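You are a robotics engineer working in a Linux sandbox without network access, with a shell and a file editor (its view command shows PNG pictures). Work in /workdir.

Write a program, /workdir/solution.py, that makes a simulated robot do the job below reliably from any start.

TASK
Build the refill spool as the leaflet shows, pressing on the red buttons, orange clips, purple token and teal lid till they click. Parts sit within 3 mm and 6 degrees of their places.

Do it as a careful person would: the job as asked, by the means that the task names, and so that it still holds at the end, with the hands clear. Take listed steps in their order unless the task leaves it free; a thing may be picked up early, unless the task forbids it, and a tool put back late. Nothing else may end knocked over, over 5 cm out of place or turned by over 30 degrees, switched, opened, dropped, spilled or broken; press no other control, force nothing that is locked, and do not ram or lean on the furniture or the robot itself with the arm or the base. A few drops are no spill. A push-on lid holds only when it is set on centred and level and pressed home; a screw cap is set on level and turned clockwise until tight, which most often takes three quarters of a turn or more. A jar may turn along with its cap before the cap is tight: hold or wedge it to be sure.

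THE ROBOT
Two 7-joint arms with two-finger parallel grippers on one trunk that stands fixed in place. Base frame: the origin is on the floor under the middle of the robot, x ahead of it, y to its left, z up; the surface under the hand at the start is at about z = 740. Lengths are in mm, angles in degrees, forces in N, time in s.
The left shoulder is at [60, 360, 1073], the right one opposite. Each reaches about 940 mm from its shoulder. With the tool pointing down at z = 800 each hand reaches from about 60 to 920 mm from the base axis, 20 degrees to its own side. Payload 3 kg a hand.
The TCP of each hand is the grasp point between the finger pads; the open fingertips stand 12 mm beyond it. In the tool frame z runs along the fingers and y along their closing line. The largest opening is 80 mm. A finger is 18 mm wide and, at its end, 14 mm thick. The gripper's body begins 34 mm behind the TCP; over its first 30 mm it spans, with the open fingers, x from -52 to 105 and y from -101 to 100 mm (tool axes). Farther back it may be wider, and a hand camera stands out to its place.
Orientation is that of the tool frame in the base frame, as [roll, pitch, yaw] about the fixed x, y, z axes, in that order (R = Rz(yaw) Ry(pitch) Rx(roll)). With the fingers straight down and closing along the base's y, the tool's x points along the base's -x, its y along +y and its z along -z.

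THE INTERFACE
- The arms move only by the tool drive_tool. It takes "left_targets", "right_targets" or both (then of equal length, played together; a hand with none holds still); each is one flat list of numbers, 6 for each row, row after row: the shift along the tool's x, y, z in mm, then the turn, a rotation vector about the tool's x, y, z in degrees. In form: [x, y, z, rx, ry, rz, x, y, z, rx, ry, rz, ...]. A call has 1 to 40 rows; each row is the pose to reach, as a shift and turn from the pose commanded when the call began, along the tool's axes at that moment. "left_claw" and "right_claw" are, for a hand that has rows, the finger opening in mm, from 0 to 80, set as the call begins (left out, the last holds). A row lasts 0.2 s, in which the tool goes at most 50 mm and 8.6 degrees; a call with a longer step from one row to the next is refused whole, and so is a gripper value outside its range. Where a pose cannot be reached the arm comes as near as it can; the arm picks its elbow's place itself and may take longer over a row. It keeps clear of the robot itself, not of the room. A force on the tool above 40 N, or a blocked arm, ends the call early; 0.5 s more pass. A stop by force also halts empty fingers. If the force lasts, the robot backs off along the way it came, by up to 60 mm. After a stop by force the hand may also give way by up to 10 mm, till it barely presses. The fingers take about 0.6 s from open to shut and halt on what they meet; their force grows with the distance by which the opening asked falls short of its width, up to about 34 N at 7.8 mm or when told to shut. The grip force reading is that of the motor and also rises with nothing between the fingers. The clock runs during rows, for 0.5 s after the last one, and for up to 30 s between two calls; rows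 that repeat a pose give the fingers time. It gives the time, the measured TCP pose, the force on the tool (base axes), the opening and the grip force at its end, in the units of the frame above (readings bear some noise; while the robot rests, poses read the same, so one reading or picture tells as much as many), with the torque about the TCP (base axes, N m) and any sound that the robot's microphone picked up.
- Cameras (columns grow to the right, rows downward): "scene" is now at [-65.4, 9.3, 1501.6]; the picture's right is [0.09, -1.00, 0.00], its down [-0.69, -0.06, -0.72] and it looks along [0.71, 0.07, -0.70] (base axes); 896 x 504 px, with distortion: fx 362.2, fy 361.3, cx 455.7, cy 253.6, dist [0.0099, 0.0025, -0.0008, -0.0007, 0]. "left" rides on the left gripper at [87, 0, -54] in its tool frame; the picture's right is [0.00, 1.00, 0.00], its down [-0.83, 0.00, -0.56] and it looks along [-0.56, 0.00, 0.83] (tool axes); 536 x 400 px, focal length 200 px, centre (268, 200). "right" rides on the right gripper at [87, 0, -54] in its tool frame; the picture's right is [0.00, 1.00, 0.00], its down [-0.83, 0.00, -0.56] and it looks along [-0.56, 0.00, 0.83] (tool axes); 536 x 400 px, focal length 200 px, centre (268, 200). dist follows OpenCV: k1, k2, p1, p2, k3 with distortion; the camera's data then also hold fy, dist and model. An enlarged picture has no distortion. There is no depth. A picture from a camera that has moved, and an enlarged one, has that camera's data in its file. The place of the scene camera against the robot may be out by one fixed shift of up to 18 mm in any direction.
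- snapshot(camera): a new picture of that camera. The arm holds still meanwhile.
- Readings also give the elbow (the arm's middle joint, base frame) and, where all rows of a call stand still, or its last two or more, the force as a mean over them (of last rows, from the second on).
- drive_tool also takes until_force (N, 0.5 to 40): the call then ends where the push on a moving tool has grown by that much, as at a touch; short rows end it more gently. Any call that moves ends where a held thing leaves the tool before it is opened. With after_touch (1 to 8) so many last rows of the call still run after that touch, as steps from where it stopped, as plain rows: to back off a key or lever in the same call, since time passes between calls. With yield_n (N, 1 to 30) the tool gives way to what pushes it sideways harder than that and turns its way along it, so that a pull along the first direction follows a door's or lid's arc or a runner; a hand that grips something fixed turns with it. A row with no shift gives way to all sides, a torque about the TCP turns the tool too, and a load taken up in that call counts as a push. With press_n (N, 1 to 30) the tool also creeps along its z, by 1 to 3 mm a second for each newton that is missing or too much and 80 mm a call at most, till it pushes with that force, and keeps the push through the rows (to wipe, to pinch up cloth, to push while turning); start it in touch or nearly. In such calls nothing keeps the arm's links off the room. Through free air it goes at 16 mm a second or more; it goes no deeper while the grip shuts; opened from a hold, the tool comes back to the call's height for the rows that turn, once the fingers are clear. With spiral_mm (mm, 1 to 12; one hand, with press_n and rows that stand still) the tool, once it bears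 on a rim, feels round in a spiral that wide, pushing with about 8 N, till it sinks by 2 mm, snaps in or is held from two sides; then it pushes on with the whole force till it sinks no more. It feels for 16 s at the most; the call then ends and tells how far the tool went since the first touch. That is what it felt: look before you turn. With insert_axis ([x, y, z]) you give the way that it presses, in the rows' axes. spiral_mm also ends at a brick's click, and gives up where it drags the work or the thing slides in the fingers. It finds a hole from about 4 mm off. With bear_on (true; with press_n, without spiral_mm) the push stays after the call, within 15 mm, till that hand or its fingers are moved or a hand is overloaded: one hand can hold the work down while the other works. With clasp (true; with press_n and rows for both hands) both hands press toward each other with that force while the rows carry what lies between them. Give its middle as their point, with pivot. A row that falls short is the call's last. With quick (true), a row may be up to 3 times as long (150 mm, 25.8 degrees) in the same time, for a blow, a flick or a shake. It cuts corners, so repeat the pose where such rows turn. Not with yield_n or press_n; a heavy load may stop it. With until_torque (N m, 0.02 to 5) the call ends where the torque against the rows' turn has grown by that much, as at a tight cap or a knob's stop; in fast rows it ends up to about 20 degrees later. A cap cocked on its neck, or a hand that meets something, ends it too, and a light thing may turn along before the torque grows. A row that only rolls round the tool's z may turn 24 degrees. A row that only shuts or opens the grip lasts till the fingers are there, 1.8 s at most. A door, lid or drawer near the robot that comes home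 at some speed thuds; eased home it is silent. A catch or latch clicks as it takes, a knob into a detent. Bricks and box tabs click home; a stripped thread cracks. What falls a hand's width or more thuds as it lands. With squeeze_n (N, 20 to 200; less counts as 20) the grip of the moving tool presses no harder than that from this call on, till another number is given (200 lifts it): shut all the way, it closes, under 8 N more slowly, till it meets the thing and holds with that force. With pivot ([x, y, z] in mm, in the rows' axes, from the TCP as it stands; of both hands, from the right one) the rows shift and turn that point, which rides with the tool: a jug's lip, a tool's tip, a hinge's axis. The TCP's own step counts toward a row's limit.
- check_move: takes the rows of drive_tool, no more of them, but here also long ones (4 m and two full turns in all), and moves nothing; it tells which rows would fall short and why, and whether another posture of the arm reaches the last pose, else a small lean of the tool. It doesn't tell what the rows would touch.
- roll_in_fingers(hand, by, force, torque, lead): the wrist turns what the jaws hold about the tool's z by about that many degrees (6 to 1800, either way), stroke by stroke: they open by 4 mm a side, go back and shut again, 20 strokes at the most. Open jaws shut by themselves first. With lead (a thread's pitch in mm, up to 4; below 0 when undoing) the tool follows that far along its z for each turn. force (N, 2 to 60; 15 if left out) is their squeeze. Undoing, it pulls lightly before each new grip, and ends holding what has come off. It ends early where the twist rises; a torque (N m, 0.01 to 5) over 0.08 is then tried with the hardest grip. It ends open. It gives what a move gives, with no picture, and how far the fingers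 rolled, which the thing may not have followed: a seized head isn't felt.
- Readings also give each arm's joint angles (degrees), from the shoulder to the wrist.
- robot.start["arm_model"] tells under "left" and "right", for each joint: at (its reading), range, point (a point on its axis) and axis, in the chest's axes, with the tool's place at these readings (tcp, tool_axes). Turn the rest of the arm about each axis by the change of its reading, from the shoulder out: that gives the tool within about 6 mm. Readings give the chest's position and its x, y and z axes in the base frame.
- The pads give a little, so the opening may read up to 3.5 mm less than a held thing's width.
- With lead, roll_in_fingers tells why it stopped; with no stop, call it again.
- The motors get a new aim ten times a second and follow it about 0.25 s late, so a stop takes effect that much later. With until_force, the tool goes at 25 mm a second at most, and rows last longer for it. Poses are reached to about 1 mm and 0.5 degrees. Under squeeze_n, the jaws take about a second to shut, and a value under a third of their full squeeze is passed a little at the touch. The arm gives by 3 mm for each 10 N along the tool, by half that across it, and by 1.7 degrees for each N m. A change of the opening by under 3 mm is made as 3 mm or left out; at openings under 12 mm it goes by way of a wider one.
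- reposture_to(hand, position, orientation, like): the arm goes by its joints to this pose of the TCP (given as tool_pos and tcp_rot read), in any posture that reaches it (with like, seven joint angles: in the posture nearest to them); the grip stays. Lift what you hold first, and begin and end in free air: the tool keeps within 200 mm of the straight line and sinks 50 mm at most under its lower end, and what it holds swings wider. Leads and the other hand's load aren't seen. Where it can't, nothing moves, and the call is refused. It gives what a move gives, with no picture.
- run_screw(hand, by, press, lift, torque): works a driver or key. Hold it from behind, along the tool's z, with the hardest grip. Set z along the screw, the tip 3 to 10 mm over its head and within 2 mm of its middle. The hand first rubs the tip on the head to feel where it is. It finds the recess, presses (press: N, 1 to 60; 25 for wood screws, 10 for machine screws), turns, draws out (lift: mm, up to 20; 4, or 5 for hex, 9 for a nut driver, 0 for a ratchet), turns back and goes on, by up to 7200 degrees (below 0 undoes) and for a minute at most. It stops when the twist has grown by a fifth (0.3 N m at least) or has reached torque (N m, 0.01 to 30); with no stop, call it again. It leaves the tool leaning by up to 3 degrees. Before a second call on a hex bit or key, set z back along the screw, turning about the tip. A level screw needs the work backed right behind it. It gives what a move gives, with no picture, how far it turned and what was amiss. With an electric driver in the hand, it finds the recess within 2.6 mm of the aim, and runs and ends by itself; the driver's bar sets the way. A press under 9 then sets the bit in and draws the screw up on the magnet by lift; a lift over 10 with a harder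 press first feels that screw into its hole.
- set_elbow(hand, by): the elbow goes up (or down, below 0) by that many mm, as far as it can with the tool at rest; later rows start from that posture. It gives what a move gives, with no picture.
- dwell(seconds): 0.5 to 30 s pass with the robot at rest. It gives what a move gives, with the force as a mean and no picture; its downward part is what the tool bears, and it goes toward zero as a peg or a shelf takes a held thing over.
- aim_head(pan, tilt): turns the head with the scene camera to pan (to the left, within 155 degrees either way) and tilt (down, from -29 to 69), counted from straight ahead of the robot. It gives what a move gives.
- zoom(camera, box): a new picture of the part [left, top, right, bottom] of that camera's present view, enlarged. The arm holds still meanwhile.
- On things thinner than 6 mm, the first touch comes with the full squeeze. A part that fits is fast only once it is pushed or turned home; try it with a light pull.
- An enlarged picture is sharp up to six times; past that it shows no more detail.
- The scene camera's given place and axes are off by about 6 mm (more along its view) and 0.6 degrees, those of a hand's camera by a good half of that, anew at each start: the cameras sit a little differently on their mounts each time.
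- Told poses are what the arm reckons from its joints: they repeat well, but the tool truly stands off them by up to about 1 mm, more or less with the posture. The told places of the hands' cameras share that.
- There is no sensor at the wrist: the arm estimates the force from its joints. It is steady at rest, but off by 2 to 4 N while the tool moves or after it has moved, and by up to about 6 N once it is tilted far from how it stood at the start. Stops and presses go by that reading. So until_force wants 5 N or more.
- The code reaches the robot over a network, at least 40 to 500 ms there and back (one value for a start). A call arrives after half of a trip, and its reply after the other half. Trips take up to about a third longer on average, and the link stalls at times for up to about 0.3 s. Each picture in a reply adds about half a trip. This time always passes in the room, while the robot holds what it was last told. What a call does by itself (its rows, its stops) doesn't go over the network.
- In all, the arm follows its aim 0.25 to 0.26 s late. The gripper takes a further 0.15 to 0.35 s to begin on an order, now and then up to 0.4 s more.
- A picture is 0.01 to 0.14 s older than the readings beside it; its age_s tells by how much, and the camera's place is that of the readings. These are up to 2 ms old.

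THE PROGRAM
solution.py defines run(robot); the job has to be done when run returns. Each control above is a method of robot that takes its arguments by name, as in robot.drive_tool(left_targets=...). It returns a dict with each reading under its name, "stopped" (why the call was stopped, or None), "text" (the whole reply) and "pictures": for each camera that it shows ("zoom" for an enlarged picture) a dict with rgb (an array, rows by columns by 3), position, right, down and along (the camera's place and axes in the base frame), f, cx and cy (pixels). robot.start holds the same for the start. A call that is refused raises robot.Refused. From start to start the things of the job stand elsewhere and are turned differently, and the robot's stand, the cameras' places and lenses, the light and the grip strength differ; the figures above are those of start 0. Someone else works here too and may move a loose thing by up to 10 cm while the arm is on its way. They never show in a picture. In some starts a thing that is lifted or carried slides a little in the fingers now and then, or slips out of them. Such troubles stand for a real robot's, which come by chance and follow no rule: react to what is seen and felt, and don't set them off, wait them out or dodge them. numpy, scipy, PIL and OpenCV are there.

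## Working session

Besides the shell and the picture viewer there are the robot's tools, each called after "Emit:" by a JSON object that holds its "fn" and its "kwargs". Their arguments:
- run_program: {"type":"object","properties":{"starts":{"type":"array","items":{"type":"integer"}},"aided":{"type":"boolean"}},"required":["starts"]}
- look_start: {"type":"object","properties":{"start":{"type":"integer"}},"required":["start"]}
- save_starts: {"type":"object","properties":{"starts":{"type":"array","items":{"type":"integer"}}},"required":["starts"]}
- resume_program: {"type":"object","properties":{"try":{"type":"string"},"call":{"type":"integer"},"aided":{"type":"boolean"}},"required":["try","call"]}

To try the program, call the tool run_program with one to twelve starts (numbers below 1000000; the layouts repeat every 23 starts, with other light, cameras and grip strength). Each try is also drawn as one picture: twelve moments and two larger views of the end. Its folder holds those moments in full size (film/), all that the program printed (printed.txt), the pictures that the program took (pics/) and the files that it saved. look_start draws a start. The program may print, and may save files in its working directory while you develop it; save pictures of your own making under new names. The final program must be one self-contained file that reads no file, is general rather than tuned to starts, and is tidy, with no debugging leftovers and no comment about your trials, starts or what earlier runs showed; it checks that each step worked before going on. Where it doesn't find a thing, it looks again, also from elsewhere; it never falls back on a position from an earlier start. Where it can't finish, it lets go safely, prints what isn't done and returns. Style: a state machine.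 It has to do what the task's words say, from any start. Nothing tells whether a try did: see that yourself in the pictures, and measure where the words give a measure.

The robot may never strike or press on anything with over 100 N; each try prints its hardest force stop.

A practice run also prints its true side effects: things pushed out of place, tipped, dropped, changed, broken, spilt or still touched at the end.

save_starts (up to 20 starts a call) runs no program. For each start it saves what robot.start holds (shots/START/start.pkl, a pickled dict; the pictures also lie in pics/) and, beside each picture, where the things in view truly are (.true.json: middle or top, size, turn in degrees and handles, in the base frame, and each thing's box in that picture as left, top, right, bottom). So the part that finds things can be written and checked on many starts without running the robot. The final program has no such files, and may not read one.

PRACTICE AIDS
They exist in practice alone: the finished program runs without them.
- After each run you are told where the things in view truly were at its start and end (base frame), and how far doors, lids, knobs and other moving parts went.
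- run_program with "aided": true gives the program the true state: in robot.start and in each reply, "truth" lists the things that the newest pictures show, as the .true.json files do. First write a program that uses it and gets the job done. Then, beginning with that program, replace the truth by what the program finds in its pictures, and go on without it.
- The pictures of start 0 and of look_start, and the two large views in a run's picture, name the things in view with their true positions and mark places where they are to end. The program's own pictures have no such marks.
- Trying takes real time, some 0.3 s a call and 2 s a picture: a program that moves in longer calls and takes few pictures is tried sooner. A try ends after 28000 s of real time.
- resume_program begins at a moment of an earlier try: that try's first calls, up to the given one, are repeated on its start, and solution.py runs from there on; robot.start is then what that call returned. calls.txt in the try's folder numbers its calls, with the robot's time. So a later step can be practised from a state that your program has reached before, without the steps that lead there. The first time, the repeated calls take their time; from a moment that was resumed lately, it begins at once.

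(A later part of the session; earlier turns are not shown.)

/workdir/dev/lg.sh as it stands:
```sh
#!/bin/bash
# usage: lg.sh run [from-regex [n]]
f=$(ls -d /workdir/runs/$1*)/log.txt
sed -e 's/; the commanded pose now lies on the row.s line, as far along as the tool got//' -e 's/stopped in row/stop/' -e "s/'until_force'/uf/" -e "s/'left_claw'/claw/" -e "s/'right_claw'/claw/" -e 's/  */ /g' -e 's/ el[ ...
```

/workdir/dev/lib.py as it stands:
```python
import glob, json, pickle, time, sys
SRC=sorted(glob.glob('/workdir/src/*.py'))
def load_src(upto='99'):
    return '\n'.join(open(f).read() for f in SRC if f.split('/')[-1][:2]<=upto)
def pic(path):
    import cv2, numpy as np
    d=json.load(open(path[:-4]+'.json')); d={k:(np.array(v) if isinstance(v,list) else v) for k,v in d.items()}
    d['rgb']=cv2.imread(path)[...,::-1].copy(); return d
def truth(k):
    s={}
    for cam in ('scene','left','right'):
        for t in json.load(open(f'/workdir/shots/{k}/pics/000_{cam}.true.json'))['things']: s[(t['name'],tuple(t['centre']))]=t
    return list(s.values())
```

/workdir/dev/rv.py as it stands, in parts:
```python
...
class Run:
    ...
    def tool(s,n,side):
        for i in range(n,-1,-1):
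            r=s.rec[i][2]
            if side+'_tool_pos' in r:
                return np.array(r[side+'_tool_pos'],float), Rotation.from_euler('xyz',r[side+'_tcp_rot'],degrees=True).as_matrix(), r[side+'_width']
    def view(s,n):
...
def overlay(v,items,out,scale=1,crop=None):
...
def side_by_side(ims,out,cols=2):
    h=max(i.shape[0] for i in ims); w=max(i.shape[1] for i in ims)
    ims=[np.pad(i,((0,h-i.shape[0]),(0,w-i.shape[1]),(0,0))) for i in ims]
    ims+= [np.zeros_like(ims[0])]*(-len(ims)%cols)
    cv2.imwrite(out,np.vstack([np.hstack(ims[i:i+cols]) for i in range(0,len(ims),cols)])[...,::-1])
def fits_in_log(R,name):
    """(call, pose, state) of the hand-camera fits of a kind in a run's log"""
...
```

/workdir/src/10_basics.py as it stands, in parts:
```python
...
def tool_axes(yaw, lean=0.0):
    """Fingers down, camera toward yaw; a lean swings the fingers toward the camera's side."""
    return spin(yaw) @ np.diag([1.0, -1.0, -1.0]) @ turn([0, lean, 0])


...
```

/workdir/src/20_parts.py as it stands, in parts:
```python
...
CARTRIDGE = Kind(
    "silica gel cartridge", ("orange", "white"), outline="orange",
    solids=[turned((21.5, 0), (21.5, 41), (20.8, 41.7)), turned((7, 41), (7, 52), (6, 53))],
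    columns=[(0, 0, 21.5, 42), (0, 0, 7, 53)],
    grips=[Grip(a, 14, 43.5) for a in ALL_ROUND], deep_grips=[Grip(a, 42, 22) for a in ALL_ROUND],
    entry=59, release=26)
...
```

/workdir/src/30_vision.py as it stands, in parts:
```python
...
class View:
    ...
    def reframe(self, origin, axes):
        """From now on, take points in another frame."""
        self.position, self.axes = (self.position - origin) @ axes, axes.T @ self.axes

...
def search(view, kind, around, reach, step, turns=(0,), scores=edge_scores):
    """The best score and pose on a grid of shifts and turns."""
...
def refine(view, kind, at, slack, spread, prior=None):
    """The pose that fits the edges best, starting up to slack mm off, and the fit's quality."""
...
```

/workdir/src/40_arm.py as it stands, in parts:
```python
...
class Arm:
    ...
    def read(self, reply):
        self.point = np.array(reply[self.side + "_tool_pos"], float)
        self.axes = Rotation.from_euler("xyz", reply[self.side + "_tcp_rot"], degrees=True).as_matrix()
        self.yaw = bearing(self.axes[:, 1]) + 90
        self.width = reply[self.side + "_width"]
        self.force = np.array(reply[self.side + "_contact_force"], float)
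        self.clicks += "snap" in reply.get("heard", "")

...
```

Emit:
{"fn": "run_program", "kwargs": {"starts": [2,3,4,6,7,8,9,10,11]}}

```text
start 2: the program ran to its end; ended at 765 s after 555 calls; force stops 0; side effects: none; picture: runs/019_start2/film.png
truly, at the start (base frame, mm): post flange middle [800.0, 81.0, 771.0], turned -78.0 degrees; hub stave middle [608.0, 162.0, 763.0], turned -78.0 degrees; hub stave middle [632.0, 287.0, 763.0], turned -78.0 degrees; hub stave middle [617.0, 351.0, 763.0], turned -89.0 degrees; hub stave middle [611.0, 438.0, 763.0], turned -60.0 degrees; refill coil middle [773.0, 307.0, 762.0], turned -81.0 degrees; collar flange middle [805.0, -141.0, 748.0], turned -95.0 degrees; drier sleeve middle [727.0, 508.0, 771.0], turned -118.0 degrees; silica gel cartridge middle [821.0, 482.0, 766.0], turned -103.0 degrees; lock button middle [661.0, 76.0, 746.0], turned -114.0 degrees; lock button middle [654.0, -55.0, 746.0], turned -66.0 degrees; lock button middle [671.0, -101.0, 746.0], turned -61.0 degrees; lock button middle [592.0, -54.0, 746.0], turned -75.0 degrees; vented lid middle [816.0, -312.0, 746.0], turned -58.0 degrees; strand clip middle [714.0, -265.0, 746.0], turned -126.0 degrees; strand clip middle [603.0, -248.0, 746.0], turned -93.0 degrees
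truly, at the end (base frame, mm): post flange middle [726.0, 46.0, 771.0], turned -63.0 degrees; hub stave middle [759.0, 62.0, 767.0], turned 27.0 degrees; hub stave middle [709.0, 79.0, 767.0], turned 116.0 degrees; hub stave middle [693.0, 29.0, 767.0], turned -153.0 degrees; hub stave middle [742.0, 13.0, 767.0], turned -64.0 degrees; refill coil middle [726.0, 45.0, 766.0], turned -63.0 degrees; collar flange middle [726.0, 46.0, 798.0], turned -62.0 degrees; drier sleeve middle [726.0, 46.0, 785.0], turned -120.0 degrees; lock button middle [708.0, 82.0, 801.0], turned -132.0 degrees; lock button middle [761.0, 64.0, 801.0], turned -69.0 degrees; lock button middle [744.0, 10.0, 801.0], turned -34.0 degrees; lock button middle [690.0, 28.0, 801.0], turned -92.0 degrees; vented lid middle [727.0, 46.0, 820.0], turned -63.0 degrees; strand clip middle [692.0, 111.0, 801.0], turned -62.0 degrees; strand clip middle [760.0, -19.0, 801.0], turned -64.0 degrees; colour token middle [664.0, 14.0, 800.0], turned -96.0 degrees
Setback: the spool is not where it was seen
fitted 16 of 16

start 3: the program ran to its end; ended at 980 s after 614 calls; force stops 0; side effects: none; picture: runs/019_start3/film.png
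truly, at the start (base frame, mm): post flange middle [793.0, 67.0, 771.0], turned -86.0 degrees; hub stave middle [666.0, 225.0, 763.0], turned -91.0 degrees; hub stave middle [713.0, 349.0, 763.0], turned -54.0 degrees; hub stave middle [602.0, 372.0, 763.0], turned -101.0 degrees; hub stave middle [678.0, 439.0, 763.0], turned -104.0 degrees; refill coil middle [849.0, 291.0, 762.0], turned -85.0 degrees; collar flange middle [819.0, -141.0, 748.0], turned -88.0 degrees; drier sleeve middle [802.0, 517.0, 771.0], turned -68.0 degrees; silica gel cartridge middle [892.0, 490.0, 766.0], turned -100.0 degrees; lock button middle [600.0, 136.0, 746.0], turned -82.0 degrees; lock button middle [590.0, -28.0, 746.0], turned -92.0 degrees; lock button middle [677.0, -163.0, 746.0], turned -116.0 degrees; lock button middle [623.0, -45.0, 746.0], turned -61.0 degrees; vented lid middle [923.0, -296.0, 746.0], turned -88.0 degrees; strand clip middle [701.0, -270.0, 746.0], turned -99.0 degrees; strand clip middle [658.0, -287.0, 746.0], turned -82.0 degrees
truly, at the end (base frame, mm): post flange middle [724.0, 47.0, 771.0], turned -57.0 degrees; hub stave middle [744.0, 15.0, 767.0], turned -58.0 degrees; hub stave middle [755.0, 66.0, 767.0], turned 33.0 degrees; hub stave middle [704.0, 78.0, 767.0], turned 122.0 degrees; hub stave middle [693.0, 26.0, 767.0], turned -147.0 degrees; refill coil middle [724.0, 46.0, 766.0], turned -58.0 degrees; collar flange middle [724.0, 47.0, 798.0], turned -57.0 degrees; drier sleeve middle [725.0, 47.0, 785.0], turned -64.0 degrees; silica gel cartridge middle [725.0, 47.0, 784.0], turned -96.0 degrees; lock button middle [703.0, 80.0, 801.0], turned -109.0 degrees; lock button middle [746.0, 13.0, 801.0], turned -149.0 degrees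; lock button middle [690.0, 25.0, 801.0], turned -127.0 degrees; lock button middle [758.0, 68.0, 801.0], turned -44.0 degrees; vented lid middle [725.0, 47.0, 820.0], turned -57.0 degrees; strand clip middle [684.0, 108.0, 801.0], turned -56.0 degrees; strand clip middle [764.0, -14.0, 801.0], turned -56.0 degrees
Setback: the collar flange has been moved
Setback: the collar flange does not go into its place
fitted 16 of 16

start 4: the program ran to its end; ended at 849 s after 491 calls; force stops 1, the hardest at 45 N; side effects: none; picture: runs/019_start4/film.png
truly, at the start (base frame, mm): post flange middle [794.0, 89.0, 771.0], turned -99.0 degrees; hub stave middle [646.0, 187.0, 763.0], turned -69.0 degrees; hub stave middle [625.0, 258.0, 763.0], turned -75.0 degrees; hub stave middle [653.0, 336.0, 763.0], turned -103.0 degrees; hub stave middle [673.0, 477.0, 763.0], turned -115.0 degrees; refill coil middle [859.0, 292.0, 762.0], turned -87.0 degrees; collar flange middle [782.0, -138.0, 748.0], turned -102.0 degrees; drier sleeve middle [758.0, 440.0, 771.0], turned -126.0 degrees; silica gel cartridge middle [867.0, 522.0, 766.0], turned -94.0 degrees; lock button middle [631.0, 66.0, 746.0], turned -85.0 degrees; lock button middle [643.0, 2.0, 746.0], turned -83.0 degrees; lock button middle [649.0, -141.0, 746.0], turned -66.0 degrees; lock button middle [605.0, -58.0, 746.0], turned -78.0 degrees; vented lid middle [796.0, -343.0, 746.0], turned -60.0 degrees; strand clip middle [705.0, -275.0, 746.0], turned -113.0 degrees; strand clip middle [661.0, -298.0, 746.0], turned -60.0 degrees
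truly, at the end (base frame, mm): post flange middle [707.0, 44.0, 771.0], turned -68.0 degrees; hub stave middle [693.0, 78.0, 767.0], turned 111.0 degrees; hub stave middle [742.0, 57.0, 767.0], turned 22.0 degrees; hub stave middle [721.0, 10.0, 767.0], turned -68.0 degrees; hub stave middle [673.0, 30.0, 767.0], turned -158.0 degrees; refill coil middle [707.0, 43.0, 766.0], turned -68.0 degrees; collar flange middle [708.0, 44.0, 798.0], turned -68.0 degrees; drier sleeve middle [708.0, 43.0, 785.0], turned -122.0 degrees; silica gel cartridge middle [709.0, 43.0, 805.0], turned -106.0 degrees; lock button middle [744.0, 59.0, 801.0], turned -34.0 degrees; lock button middle [692.0, 81.0, 801.0], turned -61.0 degrees; lock button middle [670.0, 29.0, 801.0], turned -74.0 degrees; lock button middle [722.0, 7.0, 801.0], turned -42.0 degrees; vented lid middle [796.0, -343.0, 746.0], turned -60.0 degrees; strand clip middle [705.0, -275.0, 746.0], turned -113.0 degrees; strand clip middle [661.0, -298.0, 746.0], turned -60.0 degrees
Setback: the silica gel cartridge is not home: 21.6 mm
Setback: the silica gel cartridge is not where it was seen
Not done: silica gel cartridge, vented lid, purple token, strand clip, strand clip
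fitted 11 of 16

start 6: the program ran to its end; ended at 847 s after 577 calls; force stops 0; side effects: none; picture: runs/019_start6/film.png
truly, at the start (base frame, mm): post flange middle [778.0, 82.0, 771.0], turned -90.0 degrees; hub stave middle [622.0, 237.0, 763.0], turned -83.0 degrees; hub stave middle [640.0, 184.0, 763.0], turned -86.0 degrees; hub stave middle [650.0, 310.0, 763.0], turned -78.0 degrees; hub stave middle [641.0, 456.0, 763.0], turned -112.0 degrees; refill coil middle [795.0, 338.0, 762.0], turned -108.0 degrees; collar flange middle [786.0, -138.0, 748.0], turned -104.0 degrees; drier sleeve middle [830.0, 526.0, 771.0], turned -61.0 degrees; silica gel cartridge middle [949.0, 398.0, 766.0], turned -97.0 degrees; lock button middle [628.0, 116.0, 746.0], turned -94.0 degrees; lock button middle [598.0, 20.0, 746.0], turned -74.0 degrees; lock button middle [656.0, 33.0, 746.0], turned -108.0 degrees; lock button middle [644.0, -111.0, 746.0], turned -102.0 degrees; vented lid middle [868.0, -321.0, 746.0], turned -60.0 degrees; strand clip middle [620.0, -160.0, 746.0], turned -88.0 degrees; strand clip middle [605.0, -215.0, 746.0], turned -94.0 degrees
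truly, at the end (base frame, mm): post flange middle [721.0, 47.0, 771.0], turned -60.0 degrees; hub stave middle [753.0, 66.0, 767.0], turned 31.0 degrees; hub stave middle [740.0, 15.0, 767.0], turned -60.0 degrees; hub stave middle [703.0, 79.0, 767.0], turned 120.0 degrees; hub stave middle [689.0, 28.0, 767.0], turned -150.0 degrees; refill coil middle [721.0, 47.0, 766.0], turned -149.0 degrees; collar flange middle [721.0, 48.0, 798.0], turned -60.0 degrees; drier sleeve middle [721.0, 47.0, 785.0], turned -59.0 degrees; silica gel cartridge middle [722.0, 47.0, 785.0], turned -95.0 degrees; lock button middle [741.0, 13.0, 801.0], turned -108.0 degrees; lock button middle [686.0, 27.0, 801.0], turned -74.0 degrees; lock button middle [755.0, 67.0, 801.0], turned 147.0 degrees; lock button middle [701.0, 82.0, 801.0], turned -84.0 degrees; vented lid middle [721.0, 47.0, 819.0], turned -60.0 degrees; strand clip middle [684.0, 111.0, 801.0], turned -60.0 degrees; strand clip middle [758.0, -15.0, 801.0], turned -61.0 degrees
fitted 16 of 16

start 7: the program ran to its end; ended at 665 s after 429 calls; force stops 2, the hardest at 44 N; side effects: none; picture: runs/019_start7/film.png
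truly, at the start (base frame, mm): post flange middle [822.0, 108.0, 771.0], turned -95.0 degrees; hub stave middle [649.0, 184.0, 763.0], turned -97.0 degrees; hub stave middle [669.0, 255.0, 763.0], turned -109.0 degrees; hub stave middle [613.0, 360.0, 763.0], turned -77.0 degrees; hub stave middle [627.0, 434.0, 763.0], turned -61.0 degrees; refill coil middle [811.0, 330.0, 762.0], turned -108.0 degrees; collar flange middle [829.0, -121.0, 748.0], turned -96.0 degrees; drier sleeve middle [773.0, 510.0, 771.0], turned -80.0 degrees; silica gel cartridge middle [852.0, 510.0, 766.0], turned -106.0 degrees; lock button middle [613.0, 92.0, 746.0], turned -70.0 degrees; lock button middle [584.0, 13.0, 746.0], turned -59.0 degrees; lock button middle [635.0, 26.0, 746.0], turned -55.0 degrees; lock button middle [697.0, -111.0, 746.0], turned -94.0 degrees; vented lid middle [873.0, -299.0, 746.0], turned -88.0 degrees; strand clip middle [698.0, -254.0, 746.0], turned -52.0 degrees; strand clip middle [661.0, -162.0, 746.0], turned -54.0 degrees
truly, at the end (base frame, mm): post flange middle [727.0, 43.0, 771.0], turned -65.0 degrees; hub stave middle [712.0, 77.0, 767.0], turned 114.0 degrees; hub stave middle [693.0, 28.0, 767.0], turned -156.0 degrees; hub stave middle [743.0, 10.0, 767.0], turned -66.0 degrees; hub stave middle [761.0, 59.0, 767.0], turned 26.0 degrees; refill coil middle [727.0, 44.0, 766.0], turned -155.0 degrees; collar flange middle [728.0, 43.0, 798.0], turned -65.0 degrees; drier sleeve middle [729.0, 43.0, 785.0], turned -86.0 degrees; silica gel cartridge middle [730.0, 43.0, 784.0], turned -131.0 degrees; lock button middle [710.0, 80.0, 801.0], turned -92.0 degrees; lock button middle [743.0, 7.0, 801.0], turned 12.0 degrees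; lock button middle [763.0, 60.0, 801.0], turned -93.0 degrees; lock button middle [690.0, 27.0, 801.0], turned -117.0 degrees; vented lid middle [873.0, -299.0, 746.0], turned -88.0 degrees; strand clip middle [698.0, -254.0, 746.0], turned -52.0 degrees; strand clip middle [661.0, -162.0, 746.0], turned -54.0 degrees
Setback: the silica gel cartridge is not home: 2.0 mm
Setback: the silica gel cartridge is not where it was seen
Not done: silica gel cartridge, vented lid, purple token, strand clip, strand clip
fitted 11 of 16

start 8: the program ran to its end; ended at 848 s after 576 calls; force stops 0; side effects: none; picture: runs/019_start8/film.png
truly, at the start (base frame, mm): post flange middle [761.0, 106.0, 771.0], turned -80.0 degrees; hub stave middle [608.0, 235.0, 763.0], turned -90.0 degrees; hub stave middle [669.0, 311.0, 763.0], turned -68.0 degrees; hub stave middle [681.0, 244.0, 763.0], turned -99.0 degrees; hub stave middle [667.0, 438.0, 763.0], turned -96.0 degrees; refill coil middle [837.0, 330.0, 762.0], turned -115.0 degrees; collar flange middle [781.0, -112.0, 748.0], turned -96.0 degrees; drier sleeve middle [749.0, 513.0, 771.0], turned -71.0 degrees; silica gel cartridge middle [864.0, 482.0, 766.0], turned -119.0 degrees; lock button middle [629.0, 110.0, 746.0], turned -59.0 degrees; lock button middle [604.0, 34.0, 746.0], turned -57.0 degrees; lock button middle [606.0, -57.0, 746.0], turned -95.0 degrees; lock button middle [649.0, -127.0, 746.0], turned -93.0 degrees; vented lid middle [821.0, -299.0, 746.0], turned -66.0 degrees; strand clip middle [610.0, -196.0, 746.0], turned -107.0 degrees; strand clip middle [604.0, -283.0, 746.0], turned -114.0 degrees
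truly, at the end (base frame, mm): post flange middle [707.0, 60.0, 771.0], turned -61.0 degrees; hub stave middle [690.0, 92.0, 767.0], turned 118.0 degrees; hub stave middle [740.0, 77.0, 767.0], turned 29.0 degrees; hub stave middle [726.0, 28.0, 767.0], turned -61.0 degrees; hub stave middle [675.0, 42.0, 767.0], turned -149.0 degrees; refill coil middle [707.0, 60.0, 766.0], turned -151.0 degrees; collar flange middle [708.0, 61.0, 798.0], turned -61.0 degrees; drier sleeve middle [707.0, 61.0, 785.0], turned -71.0 degrees; lock button middle [688.0, 95.0, 801.0], turned -63.0 degrees; lock button middle [742.0, 79.0, 801.0], turned -25.0 degrees; lock button middle [727.0, 25.0, 801.0], turned -56.0 degrees; lock button middle [672.0, 40.0, 801.0], turned -95.0 degrees; vented lid middle [707.0, 61.0, 820.0], turned -61.0 degrees; strand clip middle [743.0, -3.0, 801.0], turned -62.0 degrees; strand clip middle [672.0, 124.0, 801.0], turned -61.0 degrees; colour token middle [646.0, 27.0, 800.0], turned -104.0 degrees
fitted 16 of 16

start 9: the program ran to its end; ended at 1008 s after 519 calls; force stops 0; side effects: none; picture: runs/019_start9/film.png
truly, at the start (base frame, mm): post flange middle [775.0, 109.0, 771.0], turned -102.0 degrees; hub stave middle [604.0, 246.0, 763.0], turned -100.0 degrees; hub stave middle [603.0, 296.0, 763.0], turned -90.0 degrees; hub stave middle [630.0, 369.0, 763.0], turned -76.0 degrees; hub stave middle [612.0, 443.0, 763.0], turned -67.0 degrees; refill coil middle [780.0, 332.0, 762.0], turned -111.0 degrees; collar flange middle [826.0, -150.0, 748.0], turned -89.0 degrees; drier sleeve middle [700.0, 492.0, 771.0], turned -69.0 degrees; silica gel cartridge middle [925.0, 393.0, 766.0], turned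 -108.0 degrees; lock button middle [598.0, 175.0, 746.0], turned -101.0 degrees; lock button middle [656.0, -90.0, 746.0], turned -69.0 degrees; lock button middle [610.0, -52.0, 746.0], turned -125.0 degrees; lock button middle [617.0, -98.0, 746.0], turned -119.0 degrees; vented lid middle [735.0, -338.0, 746.0], turned -96.0 degrees; strand clip middle [595.0, -167.0, 746.0], turned -111.0 degrees; strand clip middle [643.0, -229.0, 746.0], turned -74.0 degrees
truly, at the end (base frame, mm): post flange middle [704.0, 44.0, 771.0], turned -70.0 degrees; hub stave middle [692.0, 79.0, 767.0], turned 109.0 degrees; hub stave middle [739.0, 57.0, 767.0], turned 19.0 degrees; hub stave middle [670.0, 32.0, 767.0], turned -161.0 degrees; hub stave middle [717.0, 10.0, 767.0], turned -70.0 degrees; refill coil middle [704.0, 45.0, 766.0], turned -160.0 degrees; collar flange middle [704.0, 44.0, 798.0], turned -71.0 degrees; drier sleeve middle [704.0, 44.0, 785.0], turned -65.0 degrees; silica gel cartridge middle [704.0, 45.0, 784.0], turned -106.0 degrees; lock button middle [718.0, 7.0, 801.0], turned -96.0 degrees; lock button middle [691.0, 82.0, 801.0], turned -65.0 degrees; lock button middle [742.0, 58.0, 801.0], turned -122.0 degrees; lock button middle [667.0, 31.0, 801.0], turned -145.0 degrees; vented lid middle [704.0, 44.0, 819.0], turned -71.0 degrees; strand clip middle [680.0, 113.0, 801.0], turned -70.0 degrees; strand clip middle [728.0, -25.0, 801.0], turned -72.0 degrees
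fitted 16 of 16

start 10: the program ran to its end; ended at 1227 s after 874 calls; force stops 0; side effects: none; picture: runs/019_start10/film.png
truly, at the start (base frame, mm): post flange middle [783.0, 130.0, 771.0], turned -92.0 degrees; hub stave middle [614.0, 172.0, 763.0], turned -89.0 degrees; hub stave middle [627.0, 303.0, 763.0], turned -102.0 degrees; hub stave middle [721.0, 439.0, 763.0], turned -95.0 degrees; hub stave middle [656.0, 372.0, 763.0], turned -60.0 degrees; refill coil middle [847.0, 348.0, 762.0], turned -89.0 degrees; collar flange middle [762.0, -127.0, 748.0], turned -106.0 degrees; drier sleeve middle [735.0, 525.0, 771.0], turned -96.0 degrees; silica gel cartridge middle [825.0, 471.0, 766.0], turned -105.0 degrees; lock button middle [598.0, 132.0, 746.0], turned -74.0 degrees; lock button middle [622.0, 3.0, 746.0], turned -111.0 degrees; lock button middle [624.0, 46.0, 746.0], turned -105.0 degrees; lock button middle [603.0, -139.0, 746.0], turned -54.0 degrees; vented lid middle [903.0, -303.0, 746.0], turned -88.0 degrees; strand clip middle [595.0, -199.0, 746.0], turned -74.0 degrees; strand clip middle [763.0, -301.0, 746.0], turned -59.0 degrees
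truly, at the end (base frame, mm): post flange middle [708.0, 59.0, 771.0], turned -63.0 degrees; hub stave middle [691.0, 92.0, 767.0], turned 117.0 degrees; hub stave middle [675.0, 42.0, 767.0], turned -153.0 degrees; hub stave middle [741.0, 77.0, 767.0], turned 27.0 degrees; hub stave middle [725.0, 27.0, 767.0], turned -64.0 degrees; refill coil middle [708.0, 58.0, 766.0], turned -63.0 degrees; collar flange middle [707.0, 59.0, 798.0], turned -63.0 degrees; drier sleeve middle [707.0, 60.0, 785.0], turned -99.0 degrees; silica gel cartridge middle [825.0, 471.0, 766.0], turned -105.0 degrees; lock button middle [726.0, 24.0, 801.0], turned -73.0 degrees; lock button middle [743.0, 77.0, 801.0], turned -102.0 degrees; lock button middle [672.0, 41.0, 801.0], turned -120.0 degrees; lock button middle [690.0, 95.0, 801.0], turned -56.0 degrees; vented lid middle [903.0, -303.0, 746.0], turned -88.0 degrees; strand clip middle [595.0, -199.0, 746.0], turned -74.0 degrees; strand clip middle [763.0, -301.0, 746.0], turned -59.0 degrees
Not done: silica gel cartridge, vented lid, purple token, strand clip, strand clip
fitted 11 of 16

start 11: the program ran to its end; ended at 915 s after 437 calls; force stops 0; side effects: none; picture: runs/019_start11/film.png
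truly, at the start (base frame, mm): post flange middle [764.0, 91.0, 771.0], turned -112.0 degrees; hub stave middle [614.0, 254.0, 763.0], turned -112.0 degrees; hub stave middle [596.0, 314.0, 763.0], turned -84.0 degrees; hub stave middle [722.0, 444.0, 763.0], turned -88.0 degrees; hub stave middle [649.0, 361.0, 763.0], turned -93.0 degrees; refill coil middle [787.0, 329.0, 762.0], turned -96.0 degrees; collar flange middle [803.0, -144.0, 748.0], turned -85.0 degrees; drier sleeve middle [731.0, 508.0, 771.0], turned -117.0 degrees; silica gel cartridge middle [936.0, 502.0, 766.0], turned -116.0 degrees; lock button middle [593.0, 132.0, 746.0], turned -97.0 degrees; lock button middle [591.0, 72.0, 746.0], turned -68.0 degrees; lock button middle [595.0, -10.0, 746.0], turned -115.0 degrees; lock button middle [621.0, -144.0, 746.0], turned -120.0 degrees; vented lid middle [897.0, -326.0, 746.0], turned -70.0 degrees; strand clip middle [586.0, -227.0, 746.0], turned -115.0 degrees; strand clip middle [673.0, -199.0, 746.0], turned -113.0 degrees
truly, at the end (base frame, mm): post flange middle [710.0, 16.0, 771.0], turned -82.0 degrees; hub stave middle [614.0, 254.0, 763.0], turned -112.0 degrees; hub stave middle [596.0, 314.0, 763.0], turned -84.0 degrees; hub stave middle [722.0, 444.0, 763.0], turned -88.0 degrees; hub stave middle [649.0, 361.0, 763.0], turned -93.0 degrees; refill coil middle [787.0, 329.0, 762.0], turned -96.0 degrees; collar flange middle [803.0, -144.0, 748.0], turned -85.0 degrees; drier sleeve middle [731.0, 508.0, 771.0], turned -117.0 degrees; silica gel cartridge middle [936.0, 502.0, 766.0], turned -116.0 degrees; lock button middle [593.0, 132.0, 746.0], turned -97.0 degrees; lock button middle [591.0, 72.0, 746.0], turned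 -68.0 degrees; lock button middle [595.0, -61.0, 746.0], turned -116.0 degrees; lock button middle [621.0, -144.0, 746.0], turned -120.0 degrees; vented lid middle [897.0, -326.0, 746.0], turned -70.0 degrees; strand clip middle [586.0, -227.0, 746.0], turned -115.0 degrees; strand clip middle [673.0, -199.0, 746.0], turned -113.0 degrees
Setback: the collar flange is not where it was seen
Setback: the collar flange is not where it was seen
Setback: the collar flange is not where it was seen
Setback: the collar flange is not where it was seen
Setback: the collar flange is not where it was seen
Setback: the collar flange is not where it was seen
Setback: the collar flange is not where it was seen
Setback: the collar flange is not where it was seen
Setback: the collar flange is not where it was seen
Setback: the collar flange is not where it was seen
Setback: the collar flange is not where it was seen
Not done: hub stave, hub stave, hub stave, hub stave, refill coil, collar flange, lock button, lock button, lock button, lock button, drier sleeve, silica gel cartridge, vented lid, purple token, strand clip, strand clip
fitted 0 of 16
```

```bash
cd /workdir; W=150 dev/lg.sh 019_start4 "^== fit .*cartridge" 36; echo; W=150 dev/lg.sh 019_start7 "^== fit .*cartridge" 34
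```

```text
== fit #412 t708 silica gel cartridge
 route: lift [ 15. 15. 15. 15. 15. 15. 69. 91. 122.] len 489 of 489 
 #413 t710 l n2 [800.8 524.4 810.7] yaw135.0 F [ 1.2 -1.4 -1.5] w 13.0 
 #414 t714 l n19 [707.6 44.4 918.6] yaw127.3 F [ 0.4 1.3 -0.5] w 13.0 
 refine: silica gel cartridge q0.64 [ -2.78 0.11 -55.59 -135. 0. 4.42] d [-1.79 0.18 0.81 0. 0. 3.73] 
 locate: spool q0.91 [707.38 44.21 740.5 -67.96] d [ 0.21 -0.26 0. -0.02] 
 #417 t716 l n2 [708.1 42.9 918.3] yaw127.3 F [-0.2 1.1 -1.5] w 13.0 
 #418 t718 l n2 [709.1 43.2 876.2] yaw127.3 F [ 0.6 0.2 -0.7] w 13.0 
 #419 t720 l n21 {uf: 10} [708.7 42.1 866.1] yaw127.3 F [ 0.5 1.1 -0.5] w 13.0 stop 10 (left hand): FORCE
 #420 t723 l n16 {uf: 10} [709.2 42.5 863. ] yaw127.3 F [1.8 0.7 0. ] w 13.0 stop 7 (left hand): FORCE
 #421 t724 l n14 {uf: 10} [708.9 42.4 862.8] yaw127.3 F [ 1.8 0.1 -2.3] w 13.0 stop 5 (left hand): FORCE
 #422 t726 l n2 [708.7 43.1 867.4] yaw127.3 F [ 2.1 -0.7 -1.7] w 12.6 
 #423 t727 l n2 [709.4 43.5 875.5] yaw127.3 F [ 0.7 -0.1 -1.9] w 12.6 
 #424 t730 l n20 {uf: 10} [709.8 42.6 862.6] yaw126.9 F [ 1.1 0.4 -0.7] w 12.6 stop 11 (left hand): FORCE
 #425 t731 l n14 {uf: 10} [710.1 42.5 862.5] yaw126.9 F [-0.2 0.7 1.3] w 12.6 stop 4 (left hand): FORCE
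 #426 t733 l n2 [708.8 43. 867.5] yaw126.9 F [-0.4 -0.3 -0.6] w 12.6 
 #427 t734 l n2 [708.9 43.8 875.6] yaw126.9 F [-0.4 0.9 -2.3] w 12.6 
 #428 t737 l n20 {uf: 10} [709.2 43.5 862.9] yaw126.9 F [ 1.8 -1.7 -1. ] w 13.0 stop 11 (left hand): FORCE
 #429 t739 l n14 {uf: 10} [709. 43.4 862.3] yaw127.0 F [ 1.6 -0.2 -1.1] w 13.0 stop 5 (left hand): FORCE
 #430 t740 l n2 [708.3 44.2 867.6] yaw126.9 F [ 1.1 -0.5 -0.1] w 13.0 
 #431 t741 l n2 [707.2 43.2 875.7] yaw126.9 F [ 1.9 -0.3 -2. ] w 13.0 
 #432 t744 l n20 {uf: 10} [708.1 42.5 862.4] yaw126.9 F [ 0.1 0. -0.4] w 13.0 stop 10 (left hand): FORCE
 #433 t746 l n14 {uf: 10} [708.4 42.2 862. ] yaw126.9 F [ 0.6 0.2 -1.4] w 13.0 stop 5 (left hand): FORCE
 #434 t747 l n2 [707.5 42.9 867.3] yaw126.9 F [ 0.7 0. -2.2] w 13.0 
 #435 t748 l n2 [708.4 42.3 875.2] yaw126.9 F [ 0.7 0.9 -1.8] w 13.0 
 #436 t751 l n20 {uf: 10} [708.4 41.6 862. ] yaw126.9 F [ 1. -0.5 -0.8] w 13.0 stop 11 (left hand): FORCE
 #437 t753 l n14 {uf: 10} [708.6 41.9 861.6] yaw126.9 F [ 1.2 -0.2 -0.8] w 13.0 stop 5 (left hand): FORCE
 #438 t754 l n2 [708.2 41.6 866.7] yaw126.9 F [ 2. 0.2 -2.1] w 13.0 
 #439 t756 l n2 [710. 43.5 876. ] yaw126.9 F [ 0. 0.3 -2.1] w 13.0 
 #440 t759 l n21 {uf: 10} [710.4 42.3 861.1] yaw126.9 F [ 0.2 0.8 -3.2] w 13.0 stop 12 (left hand): FORCE
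 #441 t760 l n13 {uf: 10} [710.7 42.3 860.9] yaw126.9 F [ 0.8 0.2 -2.2] w 13.0 stop 4 (left hand): FORCE
 #442 t762 l n2 [710.7 43.1 865.6] yaw126.9 F [-0.4 0.2 -2.5] w 13.0 
 #443 t763 l n2 [709.6 44.4 875.9] yaw126.9 F [ 1.3 -1.3 -3.2] w 13.0 
 #444 t766 l n21 {uf: 10} [710.6 43.6 860.8] yaw126.9 F [-0.3 -1.6 -0.7] w 13.0 stop 12 (left hand): FORCE
 #445 t768 l n13 {uf: 10} [710.5 43.9 860.7] yaw127.0 F [ 0.5 -2.6 -0.3] w 13.0 stop 5 (left hand): FORCE
 #446 t770 l n2 [709.1 45.2 865.6] yaw127.0 F [ 0.5 -1.2 -1.5] w 13.0 

== fit #386 t592 silica gel cartridge
 route: lift [ 15. 15. 15. 15. 15. 15. 69. 91. 122.] len 483 of 483 
 #387 t594 l n2 [852.6 509.5 810.9] yaw165.2 F [ 0.2 -0.5 -1.4] w 12.9 
 #388 t598 l n19 [726.9 43.5 917.6] yaw144.2 F [-0.3 -0.1 -0.9] w 12.9 
 refine: silica gel cartridge q0.73 [ -0.75 0.09 -56.97 -165.2 0. -0.46] d [ 0.24 -0.11 -0.17 0. 0. -0.51] 
 locate: spool q0.90 [727.8 43.8 739.3 -65.98] d [0.16 0.06 0. 0.01] 
 #391 t600 l n2 [726.8 43.5 917.7] yaw144.2 F [-0.6 -0.1 -1.4] w 12.9 
 #392 t601 l n2 [727.1 44.6 876.6] yaw144.1 F [-0.4 0.6 1.3] w 12.9 
 #393 t606 l n21 {uf: 10} [727.8 44.3 836.2] yaw144.1 F [-0.2 0.4 0.3] w 12.9 
 #394 t607 l n1 {claw: 24.0} [727.8 44.3 836.2] yaw144.1 F [-0.2 0.5 1.2] w 23.8 
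 #395 t608 l n3 [726.8 44.3 876.1] yaw144.1 F [ 0.5 0. -1. ] w 23.8 
 fit: proud 23.0 
== press #395 t608 silica gel cartridge
 #396 t610 l n2 {claw: 0.0} [727.7 43.5 854.7] yaw144.1 F [ 0.7 -0.3 1.1] w 0.0 
 #397 t615 l n21 {uf: 8} [728.8 43.3 824.1] yaw144.1 F [0.8 0.1 1.1] w 0.0 stop 20 (left hand): FORCE
 #398 t616 l n6 {uf: 8} [728.4 43.6 824.2] yaw144.1 F [-0.2 -0.1 0.8] w 0.0 stop 5 (left hand): FORCE
 #399 t618 l n15 {uf: 15} [728.6 43. 824.1] yaw144.1 F [-1.2 1.9 0.5] w 0.0 stop 6 (left hand): FORCE
 #400 t619 l n1 [728.6 43.1 824.1] yaw144.1 F [-1.6 1.6 0.9] w 0.0 
 #401 t621 l n15 {uf: 22} [728.7 43.3 823.9] yaw144.1 F [-0.9 -1.7 0.3] w 0.0 stop 8 (left hand): FORCE
 #402 t622 l n1 [728.7 43.3 823.9] yaw144.1 F [-1.6 -1.7 1.6] w 0.0 
 #403 t625 l n15 {uf: 22} [729.1 43.2 823.9] yaw144.1 F [-1.1 -0.7 3.7] w 0.0 stop 8 (left hand): FORCE
 #404 t625 l n1 [728.7 43.3 824. ] yaw144.1 F [ 0.8 -1. 3.3] w 0.0 
 #405 t628 l n15 {uf: 30} [729.7 43. 824. ] yaw144.1 F [ 1. -1.7 4. ] w 0.0 stop 10 (left hand): FORCE
 #406 t629 l n1 [728.1 43.8 824.4] yaw144.1 F [-0.2 -1.2 4.8] w 0.0 
 #407 t632 l n15 {uf: 30} [729.7 43.6 823.9] yaw144.1 F [0.7 0. 5.6] w 0.0 stop 11 (left hand): FORCE
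 #408 t633 l n1 [728.7 43.5 824. ] yaw144.1 F [2.5 0. 6.4] w 0.0 
 #409 t636 l n15 {uf: 38} [731.3 43.3 823.8] yaw144.1 F [-2.6 -0.8 6.4] w 0.0 stop 12 (left hand): the force on the tool passed its limit at 44 N (the
 #410 t637 l n1 [731.6 43.5 823.8] yaw144.2 F [-1.1 -0.7 5.2] w 0.0 
 #411 t639 l n15 {uf: 38} [732.7 43.8 823.8] yaw144.2 F [-3.4 -1.3 6.3] w 0.0 stop 11 (left hand): the force on the tool passed its limit at 42 N (the
 #412 t640 l n1 [732.7 43.8 823.8] yaw144.2 F [-3.4 -1. 6.4] w 0.0 
 #413 t642 l n3 [732. 43.7 853. ] yaw144.1 F [ 0.4 -1.2 0.4] w 0.0 
 SETBACK the silica gel cartridge is not home: 2.0 mm
== recover #413 t642 silica gel cartridge
 #414 t643 r n0 {'seconds': 0.5} [ 380.2 -549.3 1000.9] yaw-179.9 F [ 0.2 -0.8 -0.4] w 80.0 
```

```bash
cd /workdir && W=150 dev/lg.sh 019_start4 "#446 " 26 | grep -v " n2 \[\| n1 \["; python3 - <<'E'
exec(open('/workdir/dev/rv.py').read())
R=Run('019_start4'); ims=[]
for n,at,d,st in fits_in_log(R,'silica')[-4:]:
    if st not in('pick','fit') or at[2]>0: continue
    v=R.view(n); p,a,w=R.tool(n,'left'); v.reframe(p,a@tool_axes(0,0).T)
    print(n,at)
    for sp in ((2,.3,1,.5,0,2),(6,.3,3,.5,0,8),(6,1,3,.5,3,8)):
        q,b=refine(v,CARTRIDGE,at,3,sp); print('  ',q,b)
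    ims.append(overlay(v,[(CARTRIDGE,at)],None))
ims.append(pic(R.files[416])['rgb'])
side_by_side([cv2.resize(i,(600,448),interpolation=cv2.INTER_AREA) for i in ims],'/workdir/pics/a.png',3)
E
```

```text
 #448 t774 l n20 {uf: 10} [708.3 43.5 860.7] yaw127.0 F [ 2.2 -2.9 -0.1] w 13.0 stop 11 (left hand): FORCE
 #449 t776 l n13 {uf: 10} [708.7 44.3 860.7] yaw127.0 F [ 0.4 -2.2 -0.6] w 13.0 stop 5 (left hand): FORCE
 #452 t781 l n20 {uf: 10} [707.5 42.3 860.2] yaw127.0 F [ 2.2 -0.3 0.1] w 13.0 stop 11 (left hand): FORCE
 #453 t783 l n13 {uf: 10} [707.5 42.4 860.1] yaw127.0 F [ 2.4 -0.5 -2.1] w 13.0 stop 5 (left hand): FORCE
 #456 t789 l n21 {uf: 10} [707.9 41.3 860. ] yaw127.0 F [ 1.8 -0.2 -0.8] w 13.0 stop 13 (left hand): FORCE
 #457 t791 l n13 {uf: 10} [708. 41.2 859.8] yaw127.0 F [ 0.9 -1.3 1. ] w 13.0 stop 5 (left hand): FORCE
 #458 t792 l n1 {claw: 24.0} [707.3 41.1 859.7] yaw127.0 F [0.9 0.4 0. ] w 24.1 
 #459 t794 l n3 [707.7 41.5 899.7] yaw127.0 F [-0.2 0. -1. ] w 24.1 
 fit: proud 47.0 
== press #459 t794 silica gel cartridge
 #460 t795 l n2 {claw: 0.0} [707.1 44. 880.3] yaw127.0 F [-0.6 1. -1.5] w 0.0 
 #461 t798 l n33 {uf: 8} [707.9 43.8 870.4] yaw127.0 F [ 0.7 2.8 -1.1] w 0.0 stop 9 (left hand): FORCE
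 #462 t799 l n28 {uf: 8} [707.8 44. 870.3] yaw127.0 F [-0.6 1.1 -0.3] w 0.0 stop 4 (left hand): FORCE
 #463 t802 l n15 {uf: 15} [708. 43.6 867.8] yaw127.0 F [-0.7 0.9 1.6] w 0.0 stop 7 (left hand): FORCE
 #465 t806 l n15 {uf: 22} [708.2 43.3 865.3] yaw126.8 F [-0.1 0.5 3. ] w 0.0 stop 10 (left hand): FORCE
 #467 t809 l n15 {uf: 22} [708.7 43.4 865.3] yaw126.8 F [ 0.6 -0.9 2.6] w 0.0 stop 8 (left hand): FORCE
 #469 t813 l n15 {uf: 30} [709.5 42.9 865. ] yaw127.1 F [2.9 0.3 4.4] w 0.0 stop 11 (left hand): FORCE
412 [  -0.98   -0.07  -56.4  -135.      0.      0.69]
   0.5886792452830188 [  -3.16   -0.06  -55.51 -135.      0.      5.01]
   0.6096654275092936 [  -3.5    -0.06  -55.4  -135.      0.      5.59]
   0.6188679245283019 [  -3.59   -0.41  -55.39 -135.     -0.64    5.76]
415 [  -2.78    0.11  -55.59 -135.      0.      4.42]
   0.6911764705882353 [  -3.38    0.11  -55.34 -135.      0.      5.54]
   0.6911764705882353 [  -3.39    0.11  -55.34 -135.      0.      5.58]
   0.6764705882352942 [  -3.34    0.26  -55.35 -135.      0.28    5.48]
```

View /workdir/pics/a.png

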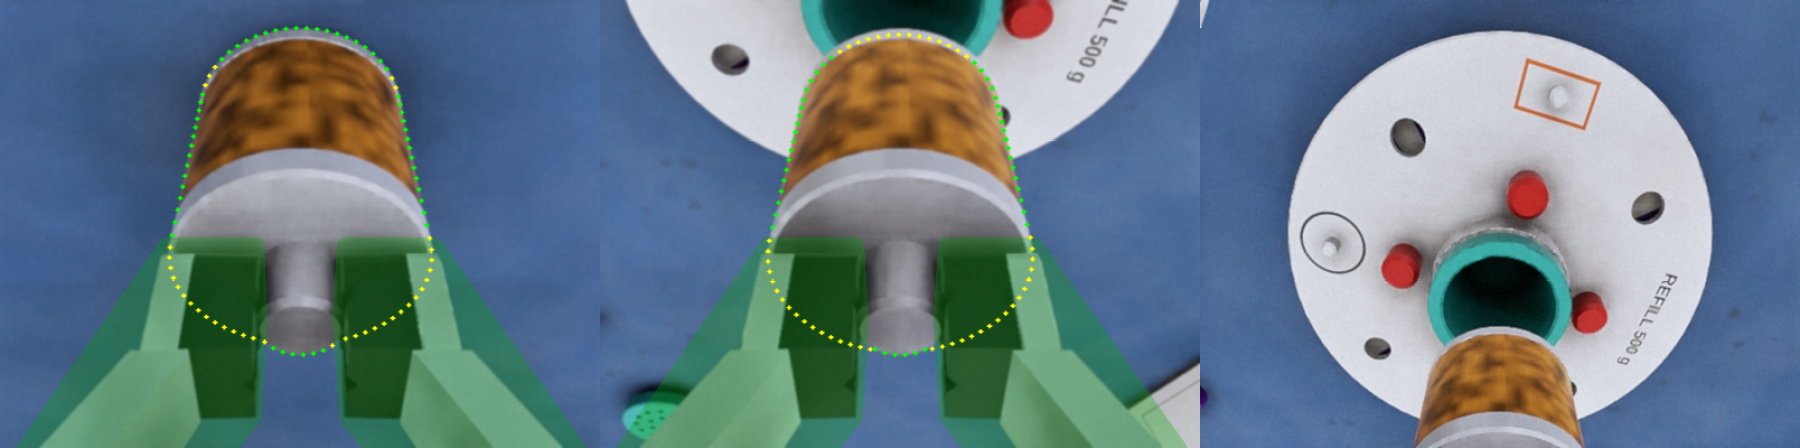

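```bash
cd /workdir && cat > dev/press.py <<'E'
import sys,re,glob,numpy as np,pickle
H={'button':67,'cartridge':70.5,'lid':85,'token':64.2,'clip':66.8,'coil':48}
for d in sys.argv[1:]:
  for f in sorted(glob.glob(f'/workdir/runs/{d}*/log.txt')):
    L=open(f).read(); m=re.search(r'feel_table: ([\d.]+)',L); table=float(m.group(1)) if m else 740; out=[]
    for blk in re.split(r'\n(?=== )',L):
        h=blk.split('\n')[0].split()
        if len(h)<2: continue
        if h[1]=='fit':
            m=re.search(r'fit: proud (\S+)',blk); n=len(re.findall("until_force",blk)); out.append(f"| {h[-1][:4]} {m.group(1) if m else 'X'}{'s' if 'spiral' in blk else ''}{'('+str(n)+')' if n>2 else ''}")
        if h[1]=='press':
            z=[(int(a),float(b.split()[2])) for a,b in re.findall(r"'until_force': (\d+)\} \[([^\]]*)\]",blk)]
            out.append(f"{z[-1][0]}N{z[-1][1]-12-table-H[h[-1]]:+.1f}")
    print(f.split('/')[-2][4:],table,' '.join(out))
E
python3 dev/press.py 019; W=150 dev/lg.sh 019_start4 "#469 " 10 | grep -v " n1 \["
```

```text
start10 740.6 | stav 0.0 | stav -0.1 | stav -0.2 | stav 0.1 | coil 19.6 8N-0.4 | flan 0.4 | butt 1.6 22N+0.7 | butt 1.3s 15N+0.5 | butt 1.3 22N+0.3 | butt 1.2 22N+0.2 | slee 0.0
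start11 740.2 
start2 740.4 | stav 0.2 | stav -0.2 | stav 0.1 | stav -0.1 | coil 19.5 8N-0.3 | flan 0.0 | butt 1.9s 30N+0.4 | butt 1.2s 22N+0.2 | butt X | butt 0.9 22N+0.0 | butt 1.4s 22N+0.0 | slee -0.4 | cart 23.4 8N+0.0 | lid 1.3 15N+1.2 | toke 0.5 8N+0.7 | clip 0.5 22N-0.1 | clip 0.7 15N+0.3
start3 740.4 | stav 0.2 | stav -0.2 | stav 0.0 | stav 0.0 | coil 19.9 8N+0.0 | flan X(22) | flan 0.1 | butt 1.2 15N+0.2 | butt 1.1 15N+0.6 | butt 1.6 22N+0.2 | butt 1.0 15N+0.6 | slee -0.5 | cart 22.2 8N+0.2 | lid 1.3 15N+1.0 | toke -0.1s 8N+0.8 | clip 0.2 22N-0.1 | clip 0.6 15N+0.2
start4 740.5 | stav -0.2 | stav -0.2 | stav 0.0 | stav -0.3 | coil 19.8 8N-0.2 | flan -0.2 | butt 0.8 15N+1.0 | butt 1.1 22N+0.3 | butt 1.6 22N+0.3 | butt 1.7s 15N+0.9 | slee -0.3 | cart 47.0(21) 38N+21.5
start6 740.5 | stav -0.2 | stav 0.0 | stav -0.1 | stav 0.1 | coil 19.8 8N-0.3 | flan -0.3 | butt 1.3 22N+0.2 | butt 1.3s 22N+0.5 | butt 1.3s 15N+0.1 | butt 1.5s 22N+0.1 | slee 0.1 | cart 41.7(3) 22N+0.1 | lid 1.6 22N-0.2 | toke 0.0(3) 8N+0.9 | clip 1.1s 15N+0.1 | clip 1.0(3) 22N+0.3
start7 739.3 | stav -0.4 | stav 0.1 | stav -0.1 | stav -0.1 | coil 20.3 8N+0.9 | flan -0.3 | butt 1.4 22N+0.4 | butt 1.3s 22N+1.4 | butt 1.0 22N+1.3 | butt 0.1(3) 8N+1.2 | slee 0.2 | cart 23.0 38N+2.0
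start8 740.1 | stav -0.1 | stav 0.1 | stav 0.3(7) | stav 0.0 | coil 20.5 8N+0.3 | flan 0.0 | butt 1.6s 15N+0.8 | butt 1.3 22N+0.4 | butt 1.2s 15N+1.0 | butt 1.9(3) 22N+1.1 | slee -0.1 | cart 23.0 8N+1.1 | lid 1.1 15N+1.5 | toke 0.2 8N+0.9 | clip 0.7 22N+0.3 | clip 0.6(3) 22N+0.2
start9 739.6 | stav -0.9 | stav -0.1 | stav -0.2 | stav -0.3 | coil 19.6 8N-0.3 | flan -0.1 | butt 1.1 22N+0.0 | butt 1.7s 15N+1.6 | butt 1.2s 22N+0.2 | butt 1.2s 22N-0.1 | slee -0.1 | cart 22.8 8N+0.0 | lid 1.2 15N+1.0 | toke -0.1 8N+1.6 | clip 0.7 15N+1.1 | clip 1.2 15N+0.1
 #469 t813 l n15 {uf: 30} [709.5 42.9 865. ] yaw127.1 F [2.9 0.3 4.4] w 0.0 stop 11 (left hand): FORCE
 #471 t817 l n15 {uf: 30} [710.9 42.4 863.7] yaw127.0 F [ 0.6 -0.3 8.1] w 0.0 stop 11 (left hand): FORCE
 #473 t822 l n15 {uf: 38} [711. 44.2 844.8] yaw127.0 F [-10.6 8.3 26.1] w 0.0 
 #475 t826 l n15 {uf: 38} [712.7 45.2 844.5] yaw126.9 F [-2.3 1.5 6.3] w 10.1 stop 10 (left hand): the force on the tool passed its limit at 45 N (the
 #477 t828 l n3 [711.8 44.5 873.7] yaw126.9 F [0.2 1.2 0.3] w 0.0 
 SETBACK the silica gel cartridge is not home: 21.6 mm
```

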